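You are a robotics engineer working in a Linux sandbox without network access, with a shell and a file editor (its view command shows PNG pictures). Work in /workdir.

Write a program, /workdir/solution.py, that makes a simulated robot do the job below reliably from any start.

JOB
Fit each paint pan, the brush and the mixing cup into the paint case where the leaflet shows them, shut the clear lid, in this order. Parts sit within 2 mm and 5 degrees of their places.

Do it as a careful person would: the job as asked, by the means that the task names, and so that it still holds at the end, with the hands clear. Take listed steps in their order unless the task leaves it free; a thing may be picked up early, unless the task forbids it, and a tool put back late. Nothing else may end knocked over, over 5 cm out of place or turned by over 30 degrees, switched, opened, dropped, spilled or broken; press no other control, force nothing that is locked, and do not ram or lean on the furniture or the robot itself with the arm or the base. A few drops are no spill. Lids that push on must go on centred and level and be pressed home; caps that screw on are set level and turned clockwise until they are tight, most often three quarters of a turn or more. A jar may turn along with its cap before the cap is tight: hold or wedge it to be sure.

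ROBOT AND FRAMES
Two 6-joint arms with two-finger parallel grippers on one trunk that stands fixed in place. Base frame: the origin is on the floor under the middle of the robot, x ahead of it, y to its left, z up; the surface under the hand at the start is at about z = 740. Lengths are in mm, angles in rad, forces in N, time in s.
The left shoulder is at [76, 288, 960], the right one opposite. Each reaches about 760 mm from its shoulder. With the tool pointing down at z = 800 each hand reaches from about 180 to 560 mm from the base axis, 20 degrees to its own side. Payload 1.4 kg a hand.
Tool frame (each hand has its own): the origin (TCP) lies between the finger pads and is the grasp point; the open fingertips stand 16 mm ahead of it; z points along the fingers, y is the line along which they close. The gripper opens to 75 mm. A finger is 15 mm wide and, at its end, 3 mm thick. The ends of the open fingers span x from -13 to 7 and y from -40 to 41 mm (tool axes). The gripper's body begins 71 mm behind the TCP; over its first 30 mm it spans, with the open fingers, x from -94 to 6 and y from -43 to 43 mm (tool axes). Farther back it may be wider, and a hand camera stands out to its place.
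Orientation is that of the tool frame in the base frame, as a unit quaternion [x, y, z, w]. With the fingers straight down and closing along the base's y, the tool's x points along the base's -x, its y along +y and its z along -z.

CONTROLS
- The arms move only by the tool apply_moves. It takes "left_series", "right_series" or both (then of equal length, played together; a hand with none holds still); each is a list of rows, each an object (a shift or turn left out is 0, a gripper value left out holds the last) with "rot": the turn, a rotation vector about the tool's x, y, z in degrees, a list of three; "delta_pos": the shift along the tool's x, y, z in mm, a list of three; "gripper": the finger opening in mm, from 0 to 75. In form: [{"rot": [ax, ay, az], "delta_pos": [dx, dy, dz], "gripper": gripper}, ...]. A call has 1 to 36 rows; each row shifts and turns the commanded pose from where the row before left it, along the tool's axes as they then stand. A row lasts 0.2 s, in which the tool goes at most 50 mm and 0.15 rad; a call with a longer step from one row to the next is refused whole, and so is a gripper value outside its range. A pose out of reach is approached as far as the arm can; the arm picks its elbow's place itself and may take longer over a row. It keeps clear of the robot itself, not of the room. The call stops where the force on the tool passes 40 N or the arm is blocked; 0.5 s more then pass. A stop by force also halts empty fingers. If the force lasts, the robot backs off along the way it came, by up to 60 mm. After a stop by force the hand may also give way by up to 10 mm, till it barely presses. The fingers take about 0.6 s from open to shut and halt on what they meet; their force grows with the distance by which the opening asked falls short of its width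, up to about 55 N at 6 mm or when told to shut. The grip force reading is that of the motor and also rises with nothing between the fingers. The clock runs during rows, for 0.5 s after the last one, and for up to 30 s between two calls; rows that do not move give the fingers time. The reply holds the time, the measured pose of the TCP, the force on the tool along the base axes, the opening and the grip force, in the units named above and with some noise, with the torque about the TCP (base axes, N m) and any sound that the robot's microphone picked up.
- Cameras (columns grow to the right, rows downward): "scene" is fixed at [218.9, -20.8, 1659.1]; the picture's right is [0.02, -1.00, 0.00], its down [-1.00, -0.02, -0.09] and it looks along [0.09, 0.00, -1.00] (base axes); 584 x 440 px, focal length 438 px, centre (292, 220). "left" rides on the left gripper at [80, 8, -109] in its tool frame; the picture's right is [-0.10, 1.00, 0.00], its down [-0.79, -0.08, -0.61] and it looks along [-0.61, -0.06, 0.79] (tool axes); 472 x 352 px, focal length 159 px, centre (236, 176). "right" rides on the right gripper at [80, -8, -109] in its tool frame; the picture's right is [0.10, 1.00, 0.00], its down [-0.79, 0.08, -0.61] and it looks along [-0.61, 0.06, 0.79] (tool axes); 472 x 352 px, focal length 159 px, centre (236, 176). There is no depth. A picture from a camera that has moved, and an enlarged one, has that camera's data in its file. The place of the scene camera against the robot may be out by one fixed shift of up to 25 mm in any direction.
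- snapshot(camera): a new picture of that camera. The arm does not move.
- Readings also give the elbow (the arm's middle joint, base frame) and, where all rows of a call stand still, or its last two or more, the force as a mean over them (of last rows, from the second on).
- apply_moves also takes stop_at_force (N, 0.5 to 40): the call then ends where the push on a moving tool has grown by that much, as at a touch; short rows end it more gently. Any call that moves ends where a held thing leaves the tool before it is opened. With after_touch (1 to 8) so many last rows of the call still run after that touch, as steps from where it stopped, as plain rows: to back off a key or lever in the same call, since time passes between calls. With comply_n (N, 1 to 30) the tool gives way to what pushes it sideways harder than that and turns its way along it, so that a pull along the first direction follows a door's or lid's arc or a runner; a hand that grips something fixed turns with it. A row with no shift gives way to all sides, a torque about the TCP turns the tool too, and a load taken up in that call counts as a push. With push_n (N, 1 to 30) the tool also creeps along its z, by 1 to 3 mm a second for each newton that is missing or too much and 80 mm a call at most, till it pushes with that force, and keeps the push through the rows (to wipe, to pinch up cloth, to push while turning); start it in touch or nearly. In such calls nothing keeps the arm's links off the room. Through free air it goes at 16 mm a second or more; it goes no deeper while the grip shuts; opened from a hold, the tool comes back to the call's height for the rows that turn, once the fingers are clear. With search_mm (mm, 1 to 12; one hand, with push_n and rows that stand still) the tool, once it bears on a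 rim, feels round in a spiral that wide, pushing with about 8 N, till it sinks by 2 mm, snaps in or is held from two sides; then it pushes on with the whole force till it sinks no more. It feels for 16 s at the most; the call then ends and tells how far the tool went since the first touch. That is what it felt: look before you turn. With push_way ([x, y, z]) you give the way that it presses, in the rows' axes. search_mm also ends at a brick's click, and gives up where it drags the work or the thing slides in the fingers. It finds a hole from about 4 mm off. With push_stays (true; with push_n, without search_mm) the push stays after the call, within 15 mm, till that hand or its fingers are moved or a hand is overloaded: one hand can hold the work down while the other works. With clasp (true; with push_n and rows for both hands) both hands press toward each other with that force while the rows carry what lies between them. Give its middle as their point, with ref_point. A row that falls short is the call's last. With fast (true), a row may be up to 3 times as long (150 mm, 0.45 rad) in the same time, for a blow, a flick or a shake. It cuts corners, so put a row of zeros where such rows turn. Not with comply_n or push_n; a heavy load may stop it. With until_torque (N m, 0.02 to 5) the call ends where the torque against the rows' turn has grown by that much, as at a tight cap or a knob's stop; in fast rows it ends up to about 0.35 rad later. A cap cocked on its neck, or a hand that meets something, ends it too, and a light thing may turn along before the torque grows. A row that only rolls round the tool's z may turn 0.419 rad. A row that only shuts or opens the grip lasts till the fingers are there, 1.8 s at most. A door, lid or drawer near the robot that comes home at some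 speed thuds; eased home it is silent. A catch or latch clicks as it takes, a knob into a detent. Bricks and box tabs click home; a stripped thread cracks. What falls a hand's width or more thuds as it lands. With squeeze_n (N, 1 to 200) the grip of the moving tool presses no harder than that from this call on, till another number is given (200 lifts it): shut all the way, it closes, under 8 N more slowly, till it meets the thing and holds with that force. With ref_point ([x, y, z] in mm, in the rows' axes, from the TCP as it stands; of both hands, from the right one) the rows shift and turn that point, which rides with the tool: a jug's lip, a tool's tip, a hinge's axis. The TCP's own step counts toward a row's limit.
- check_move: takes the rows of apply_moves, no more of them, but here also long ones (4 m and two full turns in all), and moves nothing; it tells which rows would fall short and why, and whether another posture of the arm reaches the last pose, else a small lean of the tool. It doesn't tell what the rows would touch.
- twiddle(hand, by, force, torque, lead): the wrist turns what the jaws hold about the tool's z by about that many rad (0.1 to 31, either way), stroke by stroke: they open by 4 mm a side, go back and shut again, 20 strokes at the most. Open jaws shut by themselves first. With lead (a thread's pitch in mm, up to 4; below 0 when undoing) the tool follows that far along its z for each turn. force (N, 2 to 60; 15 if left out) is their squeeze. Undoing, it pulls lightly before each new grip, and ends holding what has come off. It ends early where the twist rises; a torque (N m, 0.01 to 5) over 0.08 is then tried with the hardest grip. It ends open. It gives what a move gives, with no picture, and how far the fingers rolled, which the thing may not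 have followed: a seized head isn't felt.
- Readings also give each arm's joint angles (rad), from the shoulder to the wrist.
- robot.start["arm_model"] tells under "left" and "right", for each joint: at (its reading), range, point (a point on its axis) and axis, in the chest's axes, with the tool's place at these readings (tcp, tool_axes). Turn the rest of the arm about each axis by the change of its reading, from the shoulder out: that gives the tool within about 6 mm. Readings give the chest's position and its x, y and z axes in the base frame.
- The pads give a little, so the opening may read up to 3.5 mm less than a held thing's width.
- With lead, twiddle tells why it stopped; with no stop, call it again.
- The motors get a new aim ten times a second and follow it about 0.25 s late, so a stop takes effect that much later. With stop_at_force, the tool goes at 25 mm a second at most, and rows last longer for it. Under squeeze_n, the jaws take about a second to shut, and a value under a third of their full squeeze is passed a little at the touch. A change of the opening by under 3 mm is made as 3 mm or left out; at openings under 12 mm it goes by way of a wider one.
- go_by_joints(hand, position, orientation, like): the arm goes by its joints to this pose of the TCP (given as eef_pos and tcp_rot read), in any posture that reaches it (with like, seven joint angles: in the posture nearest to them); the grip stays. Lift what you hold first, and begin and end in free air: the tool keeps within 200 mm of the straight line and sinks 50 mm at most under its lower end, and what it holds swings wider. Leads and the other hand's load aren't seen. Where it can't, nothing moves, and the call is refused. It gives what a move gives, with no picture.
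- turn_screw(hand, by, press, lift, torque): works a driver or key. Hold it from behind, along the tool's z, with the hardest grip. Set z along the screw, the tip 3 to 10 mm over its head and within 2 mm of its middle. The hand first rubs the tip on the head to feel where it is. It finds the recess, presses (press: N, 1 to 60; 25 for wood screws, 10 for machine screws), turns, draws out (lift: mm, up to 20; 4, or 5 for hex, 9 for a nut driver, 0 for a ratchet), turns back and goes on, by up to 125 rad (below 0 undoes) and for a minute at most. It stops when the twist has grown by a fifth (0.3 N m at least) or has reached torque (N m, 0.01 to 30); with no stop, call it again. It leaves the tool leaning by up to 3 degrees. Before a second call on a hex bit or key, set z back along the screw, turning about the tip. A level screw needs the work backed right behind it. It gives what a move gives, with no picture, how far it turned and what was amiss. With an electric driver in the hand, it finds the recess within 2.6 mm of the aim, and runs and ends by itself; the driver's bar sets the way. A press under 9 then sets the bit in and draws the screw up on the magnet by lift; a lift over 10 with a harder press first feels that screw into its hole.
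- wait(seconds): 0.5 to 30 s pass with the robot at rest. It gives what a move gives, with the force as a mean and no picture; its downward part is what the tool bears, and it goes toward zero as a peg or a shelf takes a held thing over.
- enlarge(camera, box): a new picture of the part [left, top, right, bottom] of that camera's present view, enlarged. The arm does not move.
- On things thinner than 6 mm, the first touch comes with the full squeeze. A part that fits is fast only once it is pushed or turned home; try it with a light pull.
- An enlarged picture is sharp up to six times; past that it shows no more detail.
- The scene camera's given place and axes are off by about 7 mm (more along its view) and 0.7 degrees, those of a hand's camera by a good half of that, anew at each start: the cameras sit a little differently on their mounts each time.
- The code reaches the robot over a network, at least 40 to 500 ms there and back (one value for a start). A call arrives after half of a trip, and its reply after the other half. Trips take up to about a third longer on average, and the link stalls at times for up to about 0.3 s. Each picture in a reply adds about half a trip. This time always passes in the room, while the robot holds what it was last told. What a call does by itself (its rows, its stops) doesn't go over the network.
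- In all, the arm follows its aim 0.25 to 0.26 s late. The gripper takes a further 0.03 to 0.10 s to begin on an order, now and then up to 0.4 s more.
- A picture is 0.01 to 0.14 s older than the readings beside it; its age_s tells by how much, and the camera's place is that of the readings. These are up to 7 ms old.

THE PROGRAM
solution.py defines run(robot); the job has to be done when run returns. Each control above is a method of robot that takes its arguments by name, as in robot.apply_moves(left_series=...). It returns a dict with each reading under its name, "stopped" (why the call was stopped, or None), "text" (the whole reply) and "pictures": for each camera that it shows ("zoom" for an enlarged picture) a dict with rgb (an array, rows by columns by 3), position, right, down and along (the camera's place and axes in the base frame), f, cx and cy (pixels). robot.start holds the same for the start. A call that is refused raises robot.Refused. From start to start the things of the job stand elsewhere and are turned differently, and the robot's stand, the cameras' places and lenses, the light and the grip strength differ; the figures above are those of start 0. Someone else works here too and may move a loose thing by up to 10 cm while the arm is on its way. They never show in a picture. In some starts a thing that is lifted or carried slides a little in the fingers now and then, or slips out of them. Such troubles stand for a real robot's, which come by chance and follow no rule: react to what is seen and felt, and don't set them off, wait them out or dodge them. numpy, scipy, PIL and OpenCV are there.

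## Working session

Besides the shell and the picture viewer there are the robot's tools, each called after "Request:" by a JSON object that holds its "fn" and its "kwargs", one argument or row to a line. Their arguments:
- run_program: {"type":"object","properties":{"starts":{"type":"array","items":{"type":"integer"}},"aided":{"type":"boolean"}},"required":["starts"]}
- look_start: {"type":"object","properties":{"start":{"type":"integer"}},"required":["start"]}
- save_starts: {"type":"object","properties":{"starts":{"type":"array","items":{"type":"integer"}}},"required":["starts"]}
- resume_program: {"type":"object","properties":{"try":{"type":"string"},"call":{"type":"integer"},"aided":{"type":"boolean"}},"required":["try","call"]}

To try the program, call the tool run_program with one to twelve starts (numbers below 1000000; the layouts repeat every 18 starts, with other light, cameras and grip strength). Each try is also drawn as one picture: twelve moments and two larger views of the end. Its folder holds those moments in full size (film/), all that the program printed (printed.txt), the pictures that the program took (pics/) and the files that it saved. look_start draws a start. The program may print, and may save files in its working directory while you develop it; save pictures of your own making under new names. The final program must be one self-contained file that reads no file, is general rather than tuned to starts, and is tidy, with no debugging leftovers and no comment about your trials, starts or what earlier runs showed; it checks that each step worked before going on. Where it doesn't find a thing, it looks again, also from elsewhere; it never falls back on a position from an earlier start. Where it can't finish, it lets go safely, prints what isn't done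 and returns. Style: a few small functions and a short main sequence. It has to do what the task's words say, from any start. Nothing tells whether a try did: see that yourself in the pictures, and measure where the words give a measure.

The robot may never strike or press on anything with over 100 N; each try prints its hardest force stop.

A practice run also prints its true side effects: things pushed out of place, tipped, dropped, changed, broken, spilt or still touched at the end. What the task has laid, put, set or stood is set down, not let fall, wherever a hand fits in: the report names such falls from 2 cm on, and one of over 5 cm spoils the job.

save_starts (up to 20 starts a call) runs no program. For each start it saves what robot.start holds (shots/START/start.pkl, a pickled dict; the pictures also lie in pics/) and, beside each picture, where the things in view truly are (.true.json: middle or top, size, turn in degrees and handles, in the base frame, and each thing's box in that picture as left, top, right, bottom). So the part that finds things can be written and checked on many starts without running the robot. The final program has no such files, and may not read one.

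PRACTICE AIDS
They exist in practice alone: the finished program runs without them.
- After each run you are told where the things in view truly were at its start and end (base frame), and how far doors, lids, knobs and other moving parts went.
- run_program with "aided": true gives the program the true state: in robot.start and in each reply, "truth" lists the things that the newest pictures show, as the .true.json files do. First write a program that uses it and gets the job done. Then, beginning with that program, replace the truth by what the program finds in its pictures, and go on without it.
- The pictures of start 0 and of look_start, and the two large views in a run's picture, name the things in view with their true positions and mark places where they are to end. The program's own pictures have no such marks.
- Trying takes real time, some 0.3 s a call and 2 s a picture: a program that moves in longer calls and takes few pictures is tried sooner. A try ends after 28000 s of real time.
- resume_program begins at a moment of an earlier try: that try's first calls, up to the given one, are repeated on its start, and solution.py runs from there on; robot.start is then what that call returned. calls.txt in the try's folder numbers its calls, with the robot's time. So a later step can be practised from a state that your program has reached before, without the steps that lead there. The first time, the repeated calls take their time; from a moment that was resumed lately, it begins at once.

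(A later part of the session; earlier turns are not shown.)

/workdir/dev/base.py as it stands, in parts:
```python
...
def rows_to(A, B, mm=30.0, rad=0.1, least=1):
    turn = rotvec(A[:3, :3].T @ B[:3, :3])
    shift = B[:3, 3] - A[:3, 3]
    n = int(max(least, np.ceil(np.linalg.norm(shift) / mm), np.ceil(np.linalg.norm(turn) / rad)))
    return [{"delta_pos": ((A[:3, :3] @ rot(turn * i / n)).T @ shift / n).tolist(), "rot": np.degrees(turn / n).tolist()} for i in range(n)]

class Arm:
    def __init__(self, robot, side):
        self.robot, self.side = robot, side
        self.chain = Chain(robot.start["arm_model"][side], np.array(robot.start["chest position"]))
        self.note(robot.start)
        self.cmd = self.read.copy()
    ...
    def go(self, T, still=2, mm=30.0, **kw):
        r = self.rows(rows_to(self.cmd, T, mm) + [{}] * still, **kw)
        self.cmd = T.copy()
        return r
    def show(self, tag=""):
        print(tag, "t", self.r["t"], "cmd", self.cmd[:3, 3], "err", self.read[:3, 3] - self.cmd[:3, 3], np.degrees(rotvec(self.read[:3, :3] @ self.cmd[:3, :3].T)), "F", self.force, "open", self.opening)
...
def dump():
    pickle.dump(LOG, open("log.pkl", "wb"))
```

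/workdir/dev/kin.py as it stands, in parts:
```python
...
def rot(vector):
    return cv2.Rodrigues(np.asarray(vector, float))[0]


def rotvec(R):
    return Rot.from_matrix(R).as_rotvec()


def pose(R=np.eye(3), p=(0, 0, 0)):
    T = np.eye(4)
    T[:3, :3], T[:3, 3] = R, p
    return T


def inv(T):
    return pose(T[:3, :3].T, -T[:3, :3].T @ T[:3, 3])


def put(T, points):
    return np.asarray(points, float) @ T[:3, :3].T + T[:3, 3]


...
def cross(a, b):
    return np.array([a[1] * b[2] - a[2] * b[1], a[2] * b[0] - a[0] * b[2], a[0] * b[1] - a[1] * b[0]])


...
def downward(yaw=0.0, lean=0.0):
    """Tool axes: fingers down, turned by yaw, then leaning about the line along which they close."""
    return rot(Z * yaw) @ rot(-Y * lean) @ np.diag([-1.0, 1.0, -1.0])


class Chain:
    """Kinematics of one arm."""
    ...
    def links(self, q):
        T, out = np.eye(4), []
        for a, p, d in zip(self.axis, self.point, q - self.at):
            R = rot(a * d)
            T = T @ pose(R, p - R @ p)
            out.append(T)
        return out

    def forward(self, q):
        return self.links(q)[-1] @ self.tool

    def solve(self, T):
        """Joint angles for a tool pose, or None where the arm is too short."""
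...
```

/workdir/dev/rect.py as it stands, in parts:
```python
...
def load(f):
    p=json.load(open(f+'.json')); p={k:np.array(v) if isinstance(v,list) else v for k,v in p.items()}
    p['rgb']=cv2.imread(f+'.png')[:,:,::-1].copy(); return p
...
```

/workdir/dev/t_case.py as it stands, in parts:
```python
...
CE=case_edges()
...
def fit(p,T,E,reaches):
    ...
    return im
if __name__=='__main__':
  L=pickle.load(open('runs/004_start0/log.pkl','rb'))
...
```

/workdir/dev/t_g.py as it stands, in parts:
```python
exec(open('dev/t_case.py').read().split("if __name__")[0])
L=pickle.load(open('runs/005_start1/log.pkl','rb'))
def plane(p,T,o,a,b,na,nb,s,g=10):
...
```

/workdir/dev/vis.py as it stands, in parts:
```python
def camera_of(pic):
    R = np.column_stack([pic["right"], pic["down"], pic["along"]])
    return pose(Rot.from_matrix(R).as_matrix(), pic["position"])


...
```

View /workdir/view/a.png

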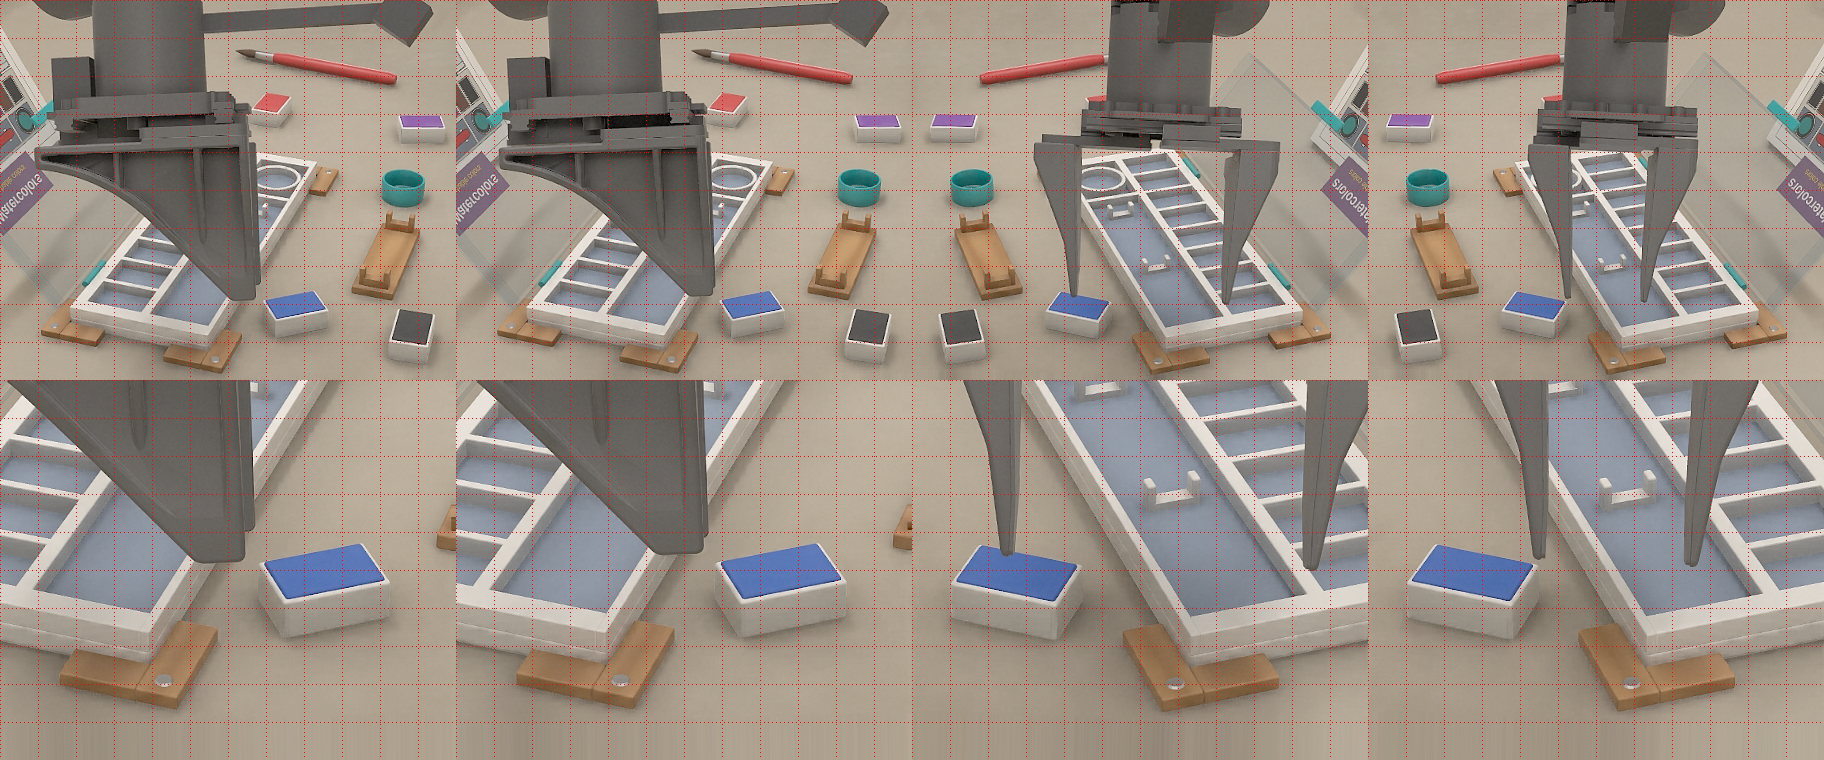

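View /workdir/view/b.png

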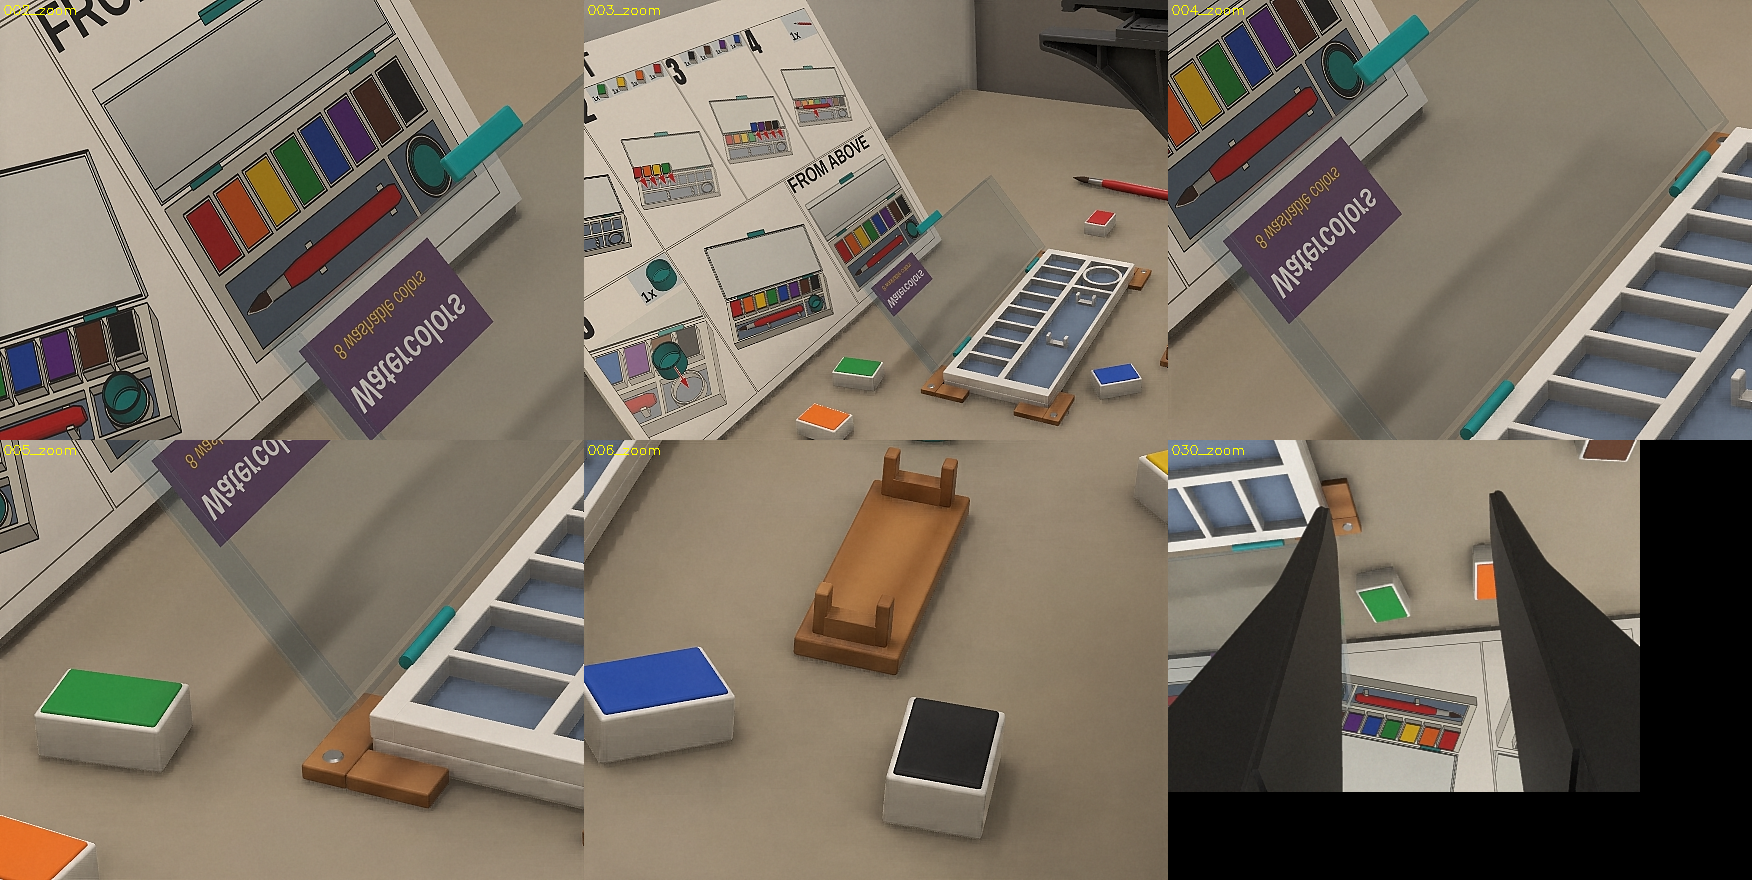

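```bash
cd /workdir; cat > dev/t_cal.py <<'E'
exec(open('dev/t_case.py').read().split("if __name__")[0])
import os
S=pickle.load(open('shots/1/start.pkl','rb'))
if not os.path.exists('dev/cal1.pkl'):
  L=[l for l in pickle.load(open('runs/005_start1/log.pkl','rb')) if l['tag']=='cal']
  Tc=pose(p=(415,-50,756)); rng=np.random.default_rng(0); out=[]
  for a in L:
    p=a['pic']; C=camera_of(p); best=(None,0)
    for k in range(200):
        D=pose(rot(rng.normal(0,.04,3)),rng.normal(0,4,3))
        T,s,i=fit(p,inv(a['read']@D@inv(a['read'])@C)@Tc,CE,[8,6,4,3,2])
        if s>best[1]: best=(T,s,i)
    true=Tc@inv(best[0])@inv(C)@a['read']
    print(a['side'],'%.2f'%best[1],a['q'],'dp',true[:3,3]-a['read'][:3,3],'dr',np.degrees(rotvec(true[:3,:3]@a['read'][:3,:3].T)))
    out.append((a['side'],a['q'],a['read'],C,Tc@inv(best[0]),best[1],a['cmd']))
  pickle.dump(out,open('dev/cal1.pkl','wb'))
out=pickle.load(open('dev/cal1.pkl','rb'))
for side in ('left','right'):
    ch=Chain(S['arm_model'][side],np.array(S['chest position']))
    O=[o for o in out if o[0]==side and o[5]>.6]
    def grav(q):
        Ls=ch.links(q); pts=[put(Ls[1],(ch.point[1]+ch.point[2])/2),put(Ls[2],(ch.point[2]+ch.point[3])/2),put(Ls[3],ch.point[3]),put(Ls[5],ch.wrist-[0,0,50])]
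        m=[1.5,1,.5,1]; first=[1,2,3,5]
        return np.array([sum(m[k]*9.8e-3*(Ls[j][:3,:3]@ch.axis[j])@np.cross(pts[k]-put(Ls[j],ch.point[j]),-Z) for k in range(4) if first[k]>=j) for j in range(6)])
    for mode in ('off','off+cam','off+cam+sag','off+cam+sag+play','off+cam+sag+base'):
        def res(x,reg=True):
            r=[]
            for _,q,read,C,true,_,cmd in O:
                q=ch.solve(read); qq=q+np.radians(x[:6])
                if 'sag' in mode: qq=qq+np.radians(x[12:18])*grav(q)
                if 'play' in mode: qq=qq+np.radians(x[18:24])*np.sign(ch.solve(cmd)-q)
                M=inv(read)@C
                if 'cam' in mode: M=M@pose(rot(np.radians(x[6:9])),x[9:12])
                P=ch.forward(qq)@inv(ch.forward(q))@read@M
                if 'base' in mode: P=pose(rot(np.radians(x[18:21])),x[21:24])@P
                r.append(np.r_[put(P,[0,0,170])-put(true,[0,0,170]),3*np.degrees(rotvec(P[:3,:3]@true[:3,:3].T))])
            r=np.array(r)
            return np.r_[r.ravel(),x*.02] if reg else r
        x=least_squares(res,np.zeros(24)).x; r=res(x,False)
        print(side,mode,'rms',r.std(0),'\n    ',x[:6],x[6:12],x[12:18],x[18:])
E
python3 dev/t_cal.py
```

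```text
left 0.98 [0.69 0.84 0.94 1.35 1.56 0.68] dp [ 4.28  3.41 -4.4 ] dr [-1.1   1.58 -1.31]
left 1.00 [0.75 0.9  0.9  0.96 1.89 0.7 ] dp [ 5.2   6.44 -6.44] dr [ 0.5   1.68 -2.13]
left 0.99 [ 0.81  0.84  1.14  0.83  1.33 -0.64] dp [ 1.67  2.76 -5.46] dr [-0.36  1.07 -1.78]
left 0.89 [ 0.61  0.68  1.48  0.99  1.56 -0.4 ] dp [-0.62 -1.62 -6.03] dr [-1.7   1.4  -1.59]
left 0.97 [0.95 0.9  0.88 1.38 1.75 1.76] dp [ 4.48  8.93 -7.71] dr [ 0.2   2.38 -1.12]
left 0.77 [ 0.57 -0.04  1.98  0.91  1.6   0.07] dp [-1.5  -3.11 -2.64] dr [-0.39  1.38 -2.02]
left 0.96 [ 0.21 -0.1   2.03  1.01  1.61  0.19] dp [ 0.34 -3.69 -3.97] dr [-1.94  0.61 -2.09]
right 0.99 [0.5  0.57 1.4  1.16 1.56 0.49] dp [ 1.82 -0.1  -3.36] dr [-0.97 -1.33 -2.09]
right 1.00 [0.58 0.59 1.44 0.68 1.82 0.53] dp [ 1.28 -0.41 -0.54] dr [ 0.28 -1.39 -2.24]
right 1.00 [ 0.7   0.76  1.28  1.09  1.57 -0.79] dp [-0.45  0.1  -1.93] dr [-0.73 -1.09 -2.27]
right 1.00 [ 0.65  0.62  1.55  0.73  1.28 -0.81] dp [-3.2   1.92 -2.85] dr [-1.17 -0.07 -2.08]
right 0.85 [ 0.38  0.5   1.76  0.89  1.56 -0.63] dp [-0.76  2.62 -2.82] dr [-0.84 -1.2  -1.8 ]
right 0.98 [0.81 0.53 1.51 1.1  1.76 1.6 ] dp [ 3.5  -2.36 -3.19] dr [-0.54 -1.9  -2.07]
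right 0.92 [ 0.2  -0.18  2.1   0.93  1.49 -0.28] dp [-1.06  1.1  -2.68] dr [-0.52 -0.78 -2.15]
right 0.97 [0.98 0.58 1.15 1.37 1.85 1.47] dp [ 2.4  -1.57 -3.21] dr [-0.08 -2.06 -1.91]
right 0.96 [-0.2  -0.12  2.05  1.02  1.53 -0.19] dp [-0.47  0.21 -2.19] dr [-0.82 -0.53 -2.14]
left off rms [2.47 3.5  0.98 1.12 0.54 0.51] 
     [-1.12  0.87 -0.14 -0.05 -2.22 -2.54] [0. 0. 0. 0. 0. 0.] [0. 0. 0. 0. 0. 0.] [0. 0. 0. 0. 0. 0.]
left off+cam rms [1.15 1.49 0.97 1.17 0.53 0.52] 
     [-1.32  0.58  0.4   0.23 -2.34 -1.34] [-0.53 -0.79  1.23  0.2   1.95  3.15] [0. 0. 0. 0. 0. 0.] [0. 0. 0. 0. 0. 0.]
left off+cam+sag rms [1.   1.12 0.9  0.86 0.86 0.47] 
     [-1.39 -0.32  0.17  1.83 -2.22 -2.88] [-0.83  0.1   0.06 -3.74 -3.9   9.97] [ 0.    0.05 -0.22  1.63  5.88 -1.52] [0. 0. 0. 0. 0. 0.]
left off+cam+sag+play rms [0.53 0.65 0.8  0.74 0.45 0.42] 
     [-1.12 -0.06  0.81  1.09 -2.07 -2.86] [-0.51  0.15 -0.16 -2.9  -1.94  6.98] [-0.    0.03 -0.22  0.97  4.15 -0.17] [-0.22 -0.   -0.14 -0.14  0.13  0.07]
left off+cam+sag+base rms [0.51 0.41 0.6  0.46 0.6  0.49] 
     [-5.72  1.13  0.4   1.46 -3.08  0.19] [-0.34 -1.93  2.53  4.2   2.18  5.02] [-0.    0.01 -0.21  0.82  2.72  4.91] [ 0.13 -1.58 -4.07  3.58  5.18 -9.27]
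right off rms [0.96 2.29 0.74 0.63 0.68 0.4 ] 
     [ 0.41 -0.3   1.   -1.17  1.43  2.39] [0. 0. 0. 0. 0. 0.] [0. 0. 0. 0. 0. 0.] [0. 0. 0. 0. 0. 0.]
right off+cam rms [0.95 0.97 0.88 0.66 0.38 0.4 ] 
     [ 0.5  -0.43  0.93 -0.68  1.49  3.82] [-0.41  0.86 -1.02 -3.33 -0.46  2.59] [0. 0. 0. 0. 0. 0.] [0. 0. 0. 0. 0. 0.]
right off+cam+sag rms [0.69 0.76 0.68 0.44 0.55 0.41] 
     [ 0.54 -1.55  0.85 -0.14  1.54  4.93] [-0.38  1.54 -1.84 -5.61 -3.    5.67] [-0.    0.08 -0.06  1.1   0.95 -4.88] [0. 0. 0. 0. 0. 0.]
right off+cam+sag+play rms [0.53 0.44 0.48 0.37 0.43 0.29] 
     [ 0.58 -1.22  0.55 -0.61  1.56  2.33] [-0.44 -0.04  0.2   0.04 -1.73  3.63] [-0.    0.08  0.04  1.26  1.67 -5.03] [-0.17 -0.12 -0.13  0.03 -0.02 -0.03]
right off+cam+sag+base rms [0.53 0.66 0.29 0.38 0.46 0.36] 
     [-0.69 -0.93  0.71  0.37  1.13  5.38] [-0.19  1.99 -2.31 -6.88 -0.08  3.58] [-0.    0.04 -0.15  0.83 -0.15  4.15] [-0.28 -0.47  0.98  1.53 -5.38 -7.91]
```

```bash
cd /workdir; cat >> dev/base.py <<'E'

def jac(chain, q):
    Ls = chain.links(q); p = (Ls[-1] @ chain.tool)[:3, 3]
    a = [L[:3, :3] @ ax for L, ax in zip(Ls, chain.axis)]
    return np.array([np.r_[cross(a[j], p - put(Ls[j], chain.point[j])), a[j]] for j in range(6)]).T

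def fused(A):
    T = A.chain.forward(A.q); J = jac(A.chain, A.q)
    e = np.r_[A.read[:3, 3] - T[:3, 3], rotvec(A.read[:3, :3] @ T[:3, :3].T)]
    W = np.diag([1 / .12 ** 2] * 3 + [1 / .0008 ** 2] * 3)
    return A.q + np.linalg.solve(J.T @ W @ J + np.eye(6) / .0008 ** 2, J.T @ W @ e)
E
cat > dev/e3.py <<'E'
def run(robot):
    L = Arm(robot, "left"); R = Arm(robot, "right")
    R.go(pose(downward(0), (300, -400, 980)))
    base = pose(downward(-1.5, 0.3), (420, 20, 900))
    q0 = L.chain.solve(base); L.go(base)
    for step, n, still in ((0.05, 14, 2), (-0.1, 8, 2), (0.03, 10, 0)):
        q = q0 + np.sign(step) * 0.04
        L.go(L.chain.forward(q), still=3); last = fused(L)
        print("ramp", step, np.degrees(q - last))
        for k in range(n):
            q = q + np.radians(step)
            L.go(L.chain.forward(q), still=still); f = fused(L)
            print(np.degrees(f - last), np.degrees(q - f)); last = f
    for k in range(4):
        q = q0 + (0.05 if k % 2 else -0.05) * np.array([1, -1, 1, -1, 1, -1])
        L.go(L.chain.forward(q)); L.go(base)
        rows = []; T = base
        amp = np.radians([.6, 1.6, 1.2, 1.1, 1.1, .9])
        for i in range(17):
            T2 = L.chain.forward(q0 + amp * (-1) ** i * (1 - i / 16))
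            rows += rows_to(T, T2, 50, .15) + ([{}] if k >= 2 else []); T = T2
        L.rows(rows); L.show("dither"); print(np.degrees(q0 - fused(L)))
E
cat dev/kin.py dev/vis.py dev/base.py dev/e3.py > solution.py
```

```text
(no output)
```

Request:
{"fn": "run_program", "kwargs": {
  "starts": [1]
}}

```text
start 1: the program ran to its end; ended at 79 s after 49 calls; force stops 0; side effects: none; picture: runs/006_start1/film.png
truly, at the start (base frame, mm): red paint pan middle [436.0, -264.0, 747.0], turned 178.0 degrees; orange paint pan middle [519.0, 155.0, 747.0], turned -94.0 degrees; yellow paint pan middle [213.0, -135.0, 747.0], turned 44.0 degrees; green paint pan middle [531.0, 86.0, 747.0], turned -81.0 degrees; blue paint pan middle [329.0, 19.0, 747.0], turned -52.0 degrees; purple paint pan middle [309.0, -270.0, 747.0], turned -70.0 degrees; brown paint pan middle [418.0, 214.0, 747.0], turned -103.0 degrees; black paint pan middle [254.0, 18.0, 747.0], turned 4.0 degrees; paint brush middle [430.0, -372.0, 746.0], turned 175.0 degrees; mixing cup middle [300.0, -165.0, 748.0], turned -140.0 degrees; clear lid middle [501.0, -50.0, 787.0], turned to 130.0 degrees (shut 0.0, open 130.0); paint case middle [415.0, -50.0, 749.0], turned -90.0 degrees; leaflet middle [680.0, 42.0, 873.0], turned -91.0 degrees
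truly, at the end (base frame, mm): red paint pan middle [436.0, -264.0, 747.0], turned 178.0 degrees; orange paint pan middle [519.0, 155.0, 747.0], turned -94.0 degrees; yellow paint pan middle [213.0, -135.0, 747.0], turned 44.0 degrees; green paint pan middle [531.0, 86.0, 747.0], turned -81.0 degrees; blue paint pan middle [329.0, 19.0, 747.0], turned -52.0 degrees; purple paint pan middle [309.0, -270.0, 747.0], turned -70.0 degrees; brown paint pan middle [418.0, 214.0, 747.0], turned -103.0 degrees; black paint pan middle [254.0, 18.0, 747.0], turned 4.0 degrees; paint brush middle [430.0, -372.0, 746.0], turned 175.0 degrees; mixing cup middle [300.0, -165.0, 748.0], turned -140.0 degrees; clear lid middle [501.0, -50.0, 787.0], turned to 130.0 degrees (shut 0.0, open 130.0); paint case middle [415.0, -50.0, 749.0], turned -90.0 degrees; leaflet middle [680.0, 42.0, 873.0], turned -91.0 degrees
truly, parts that move: clear lid turns from 0 (shut) to 130 (open) degrees: 130 at the start, 130 to 130 on the way, 130 at the end
  0.   -0.  ] [0.49 1.15 0.67 0.35 0.59 0.51]
[ 0.27  0.04 -0.02  0.09  0.28  0.  ] [0.27 1.16 0.74 0.31 0.36 0.56]
[-0.01 -0.    0.01  0.    0.   -0.  ] [0.33 1.21 0.78 0.35 0.41 0.61]
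[ 0.03  0.33  0.01  0.13  0.01 -0.  ] [0.35 0.93 0.82 0.27 0.45 0.67]
[ 0.01  0.   -0.01 -0.   -0.    0.  ] [0.39 0.98 0.88 0.33 0.5  0.71]
[-0.03  0.17  0.11  0.21 -0.04 -0.04] [0.47 0.85 0.82 0.17 0.58 0.8 ]
[ 0.01 -0.    0.01  0.01 -0.    0.  ] [0.51 0.91 0.86 0.21 0.64 0.85]
[ 0.05 -0.02  0.02 -0.02  0.01  0.02] [0.52 0.98 0.89 0.29 0.68 0.88]
ramp -0.1 [-0.37 -1.78  0.15 -1.19 -0.56 -0.54]
[-0.02  0.06 -0.07  0.04 -0.05 -0.11] [-0.45 -1.94  0.13 -1.33 -0.61 -0.52]
[-0.07 -0.04  0.   -0.02  0.02 -0.23] [-0.48 -1.99  0.02 -1.41 -0.73 -0.39]
[-0.19 -0.    0.02 -0.17 -0.13  0.01] [-0.4  -2.09 -0.1  -1.34 -0.7  -0.51]
[-0.13 -0.11  0.06 -0.03 -0.29 -0.27] [-0.37 -2.08 -0.26 -1.41 -0.51 -0.34]
[ 0.03 -0.09 -0.05 -0.08  0.05  0.08] [-0.5  -2.09 -0.3  -1.43 -0.65 -0.52]
[-0.19 -0.54 -0.02 -0.63 -0.01 -0.07] [-0.4  -1.65 -0.38 -0.9  -0.74 -0.55]
[-0.11 -0.01 -0.07 -0.   -0.13 -0.13] [-0.4  -1.75 -0.41 -0.99 -0.71 -0.52]
[-0.11 -0.04 -0.39 -0.09 -0.28 -0.22] [-0.39 -1.81 -0.12 -1.01 -0.52 -0.4 ]
ramp 0.03 [0.47 1.18 0.61 0.29 0.61 0.7 ]
[ 0.01 -0.    0.01  0.01 -0.    0.  ] [0.49 1.22 0.63 0.32 0.65 0.73]
[ 0.01 -0.01  0.03 -0.06 -0.01  0.09] [0.51 1.25 0.64 0.4  0.69 0.66]
[ 0.03 -0.   -0.   -0.    0.01  0.04] [0.52 1.28 0.67 0.44 0.71 0.65]
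[ 0.    0.06 -0.01  0.25 -0.01 -0.04] [0.54 1.26 0.71 0.22 0.75 0.72]
[-0.    0.01  0.01  0.04 -0.04 -0.  ] [0.58 1.28 0.72 0.21 0.82 0.76]
[ 0.02  0.   -0.01 -0.   -0.01  0.01] [0.58 1.3  0.76 0.25 0.85 0.77]
[ 0.2   0.02  0.02 -0.02  0.3   0.04] [0.41 1.32 0.77 0.3  0.58 0.77]
[ 0.02  0.22 -0.03  0.22  0.03  0.28] [0.42 1.13 0.83 0.11 0.58 0.52]
[-0.01  0.   -0.   -0.   -0.01  0.04] [0.46 1.16 0.86 0.14 0.62 0.51]
[ 0.01  0.   -0.01 -0.   -0.    0.  ] [0.48 1.18 0.9  0.18 0.65 0.53]
dither t 52.3 cmd [420.  20. 900.] err [-0.7  2.4 -7.6] [0.7  1.39 0.66] F [ 1.6  0.8 -2.1] open 75.0
[ 0.31 -1.36  0.63 -0.77  0.25 -0.37]
dither t 59.0 cmd [420.  20. 900.] err [-0.7 -0.4  1.4] [ 0.27 -0.26 -0.41] F [-7.   3.9 -2.1] open 75.0
[-0.23  0.12  0.14 -0.29 -0.34  0.27]
dither t 69.1 cmd [420.  20. 900.] err [-0.1  0.7 -2.8] [0.4  0.64 0.11] F [-2.4  1.6 -2. ] open 75.0
[ 0.07 -0.77  0.71 -0.69  0.01 -0.06]
dither t 79.2 cmd [420.  20. 900.] err [-2.1 -0.3 -2.5] [ 0.4   0.6  -0.21] F [-2.6  2.4 -2. ] open 75.0
[-0.19 -0.49  0.31 -0.57  0.02  0.04]
```

```bash
cd /workdir; D=$(ls -d runs/*|tail -1); head -16 $D/printed.txt
```

```text
ramp 0.05 [0.38 1.25 0.63 0.64 0.58 0.63]
[0.02 0.   0.   0.04 0.01 0.04] [0.41 1.29 0.68 0.65 0.62 0.65]
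[0. 0. 0. 0. 0. 0.] [0.46 1.34 0.73 0.7  0.67 0.7 ]
[ 0.07  0.2  -0.08  0.31  0.18 -0.02] [0.44 1.19 0.86 0.44 0.54 0.77]
[0. 0. 0. 0. 0. 0.] [0.49 1.24 0.91 0.49 0.59 0.82]
[ 0.05 -0.02  0.29 -0.08 -0.04  0.02] [0.49 1.32 0.67 0.62 0.68 0.85]
[0.11 0.29 0.07 0.41 0.19 0.44] [0.43 1.07 0.65 0.25 0.55 0.46]
[-0.01 -0.02  0.03 -0.04  0.   -0.  ] [0.49 1.15 0.67 0.35 0.59 0.51]
[ 0.27  0.04 -0.02  0.09  0.28  0.  ] [0.27 1.16 0.74 0.31 0.36 0.56]
[-0.01 -0.    0.01  0.    0.   -0.  ] [0.33 1.21 0.78 0.35 0.41 0.61]
[ 0.03  0.33  0.01  0.13  0.01 -0.  ] [0.35 0.93 0.82 0.27 0.45 0.67]
[ 0.01  0.   -0.01 -0.   -0.    0.  ] [0.39 0.98 0.88 0.33 0.5  0.71]
[-0.03  0.17  0.11  0.21 -0.04 -0.04] [0.47 0.85 0.82 0.17 0.58 0.8 ]
[ 0.01 -0.    0.01  0.01 -0.    0.  ] [0.51 0.91 0.86 0.21 0.64 0.85]
[ 0.05 -0.02  0.02 -0.02  0.01  0.02] [0.52 0.98 0.89 0.29 0.68 0.88]
ramp -0.1 [-0.37 -1.78  0.15 -1.19 -0.56 -0.54]
```

```bash
cd /workdir; cat > dev/t_reach.py <<'E'
exec(open('dev/kin.py').read())
import pickle
S=pickle.load(open('shots/1/start.pkl','rb'))
ch={s:Chain(S['arm_model'][s],np.array(S['chest position'])) for s in ('left','right')}
M=np.array([.1,.1,.3,.1,.1,.1])
def ok(c,T):
    q=c.solve(T)
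    return q is not None and (q>c.range[:,0]+M).all() and (q<c.range[:,1]-M).all()
for cx,cy in ((415,-50),(415,100),(465,0),(465,100),(515,100),(565,100)):
    print(cx,cy)
    for i in range(8):
        p=np.array([cx+20,cy+98-28*i,757.]); out=[]
        for s in ch:
            for yaw in (-90,90):
                for tilt in (0,5,10,15,20):
                    l=[lean for lean in range(-30,50,5) if all(ok(ch[s],pose(rot(-Y*np.radians(tilt))@downward(np.radians(yaw),np.radians(lean)),p+Z*dz)@pose(p=(0,0,-16))) for dz in (0,30))]
                    if l: out.append(f'{s[0]}{yaw:+d} t{tilt} {l[0]}..{l[-1]}'); break
        print('  ',i,' | '.join(out))
E
python3 dev/t_reach.py
```

```text
415 -50
   0 l-90 t0 -15..45 | l+90 t0 -30..-25 | r+90 t0 5..45
   1 l-90 t0 -5..45 | r+90 t0 0..45
   2 l-90 t0 0..45 | r+90 t0 -5..45
   3 l-90 t0 5..45 | r+90 t0 -10..45
   4 l-90 t0 10..45 | r-90 t0 -30..-15 | r+90 t0 -15..45
   5 l-90 t0 15..45 | r-90 t0 -30..-5 | r+90 t0 -20..45
   6 l-90 t0 20..45 | r-90 t0 -30..5 | r+90 t0 -25..45
   7 l-90 t0 30..45 | r-90 t0 -30..10 | r+90 t0 -30..45
415 100
   0 l-90 t0 -30..45 | l+90 t0 -30..25 | r+90 t0 40..45
   1 l-90 t0 -30..45 | l+90 t0 -30..15 | r+90 t0 35..45
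   2 l-90 t0 -30..45 | l+90 t0 -30..10 | r+90 t0 25..45
   3 l-90 t0 -25..45 | l+90 t0 -30..0 | r+90 t0 20..45
   4 l-90 t0 -20..45 | l+90 t0 -30..-10 | r+90 t0 15..45
   5 l-90 t0 -15..45 | l+90 t0 -30..-20 | r+90 t0 10..45
   6 l-90 t0 -10..45 | r+90 t0 5..45
   7 l-90 t0 -5..45 | r+90 t0 -5..45
465 0
   0 l-90 t0 -10..45 | l+90 t0 -30..0 | r+90 t0 30..45
   1 l-90 t0 -5..45 | l+90 t0 -30..-5 | r+90 t0 25..45
   2 l-90 t0 0..45 | l+90 t0 -30..-20 | r+90 t0 20..45
   3 l-90 t0 5..45 | r+90 t0 10..45
   4 l-90 t0 10..45 | r+90 t0 5..45
   5 l-90 t0 20..45 | r-90 t0 -30..-20 | r+90 t0 0..45
   6 l-90 t0 25..45 | r-90 t0 -30..-5 | r+90 t0 -5..45
   7 l-90 t0 30..45 | r-90 t0 -30..0 | r+90 t0 -10..45
465 100
   0 l-90 t0 -30..45 | l+90 t0 -30..25 | r+90 t5 45..45
   1 l-90 t0 -30..45 | l+90 t0 -30..20 | r+90 t0 45..45
   2 l-90 t0 -20..45 | l+90 t0 -30..15 | r+90 t0 40..45
   3 l-90 t0 -15..45 | l+90 t0 -30..5 | r+90 t0 35..45
   4 l-90 t0 -10..45 | l+90 t0 -30..0 | r+90 t0 25..45
   5 l-90 t0 -5..45 | l+90 t0 -30..-10 | r+90 t0 20..45
   6 l-90 t0 0..45 | l+90 t0 -30..-25 | r+90 t0 15..45
   7 l-90 t0 10..45 | r+90 t0 10..45
515 100
   0 l-90 t0 -15..45 | l+90 t0 -30..30 | r+90 t20 45..45
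   1 l-90 t0 -10..45 | l+90 t0 -30..25 | r+90 t15 45..45
   2 l-90 t0 -5..45 | l+90 t0 -30..20 | r+90 t10 40..45
   3 l-90 t0 0..45 | l+90 t0 -30..10 | r+90 t5 40..45
   4 l-90 t0 10..45 | l+90 t0 -30..5 | r+90 t0 45..45
   5 l-90 t0 15..45 | l+90 t0 -30..-5 | r+90 t0 40..45
   6 l-90 t0 20..45 | l+90 t0 -30..-15 | r+90 t0 30..45
   7 l-90 t0 25..45 | l+90 t10 -30..-30 | r-90 t20 -30..-30 | r+90 t0 25..45
565 100
   0 l-90 t0 20..45 | l+90 t0 -30..0
   1 l-90 t0 25..45 | l+90 t0 -30..-5
   2 l-90 t0 30..45 | l+90 t0 -30..-10 | r+90 t20 45..45
   3 l-90 t0 35..45 | l+90 t0 -30..-15 | r+90 t15 45..45
   4 l-90 t0 40..45 | l+90 t0 -30..-20 | r+90 t15 40..45
   5 l-90 t0 40..45 | l+90 t0 -30..-25 | r+90 t10 40..45
   6 l-90 t0 45..45 | l+90 t0 -30..-30 | r+90 t5 45..45
   7 l-90 t5 40..45 | l+90 t5 -30..-20 | r-90 t5 -30..-25 | r+90 t5 40..45
```

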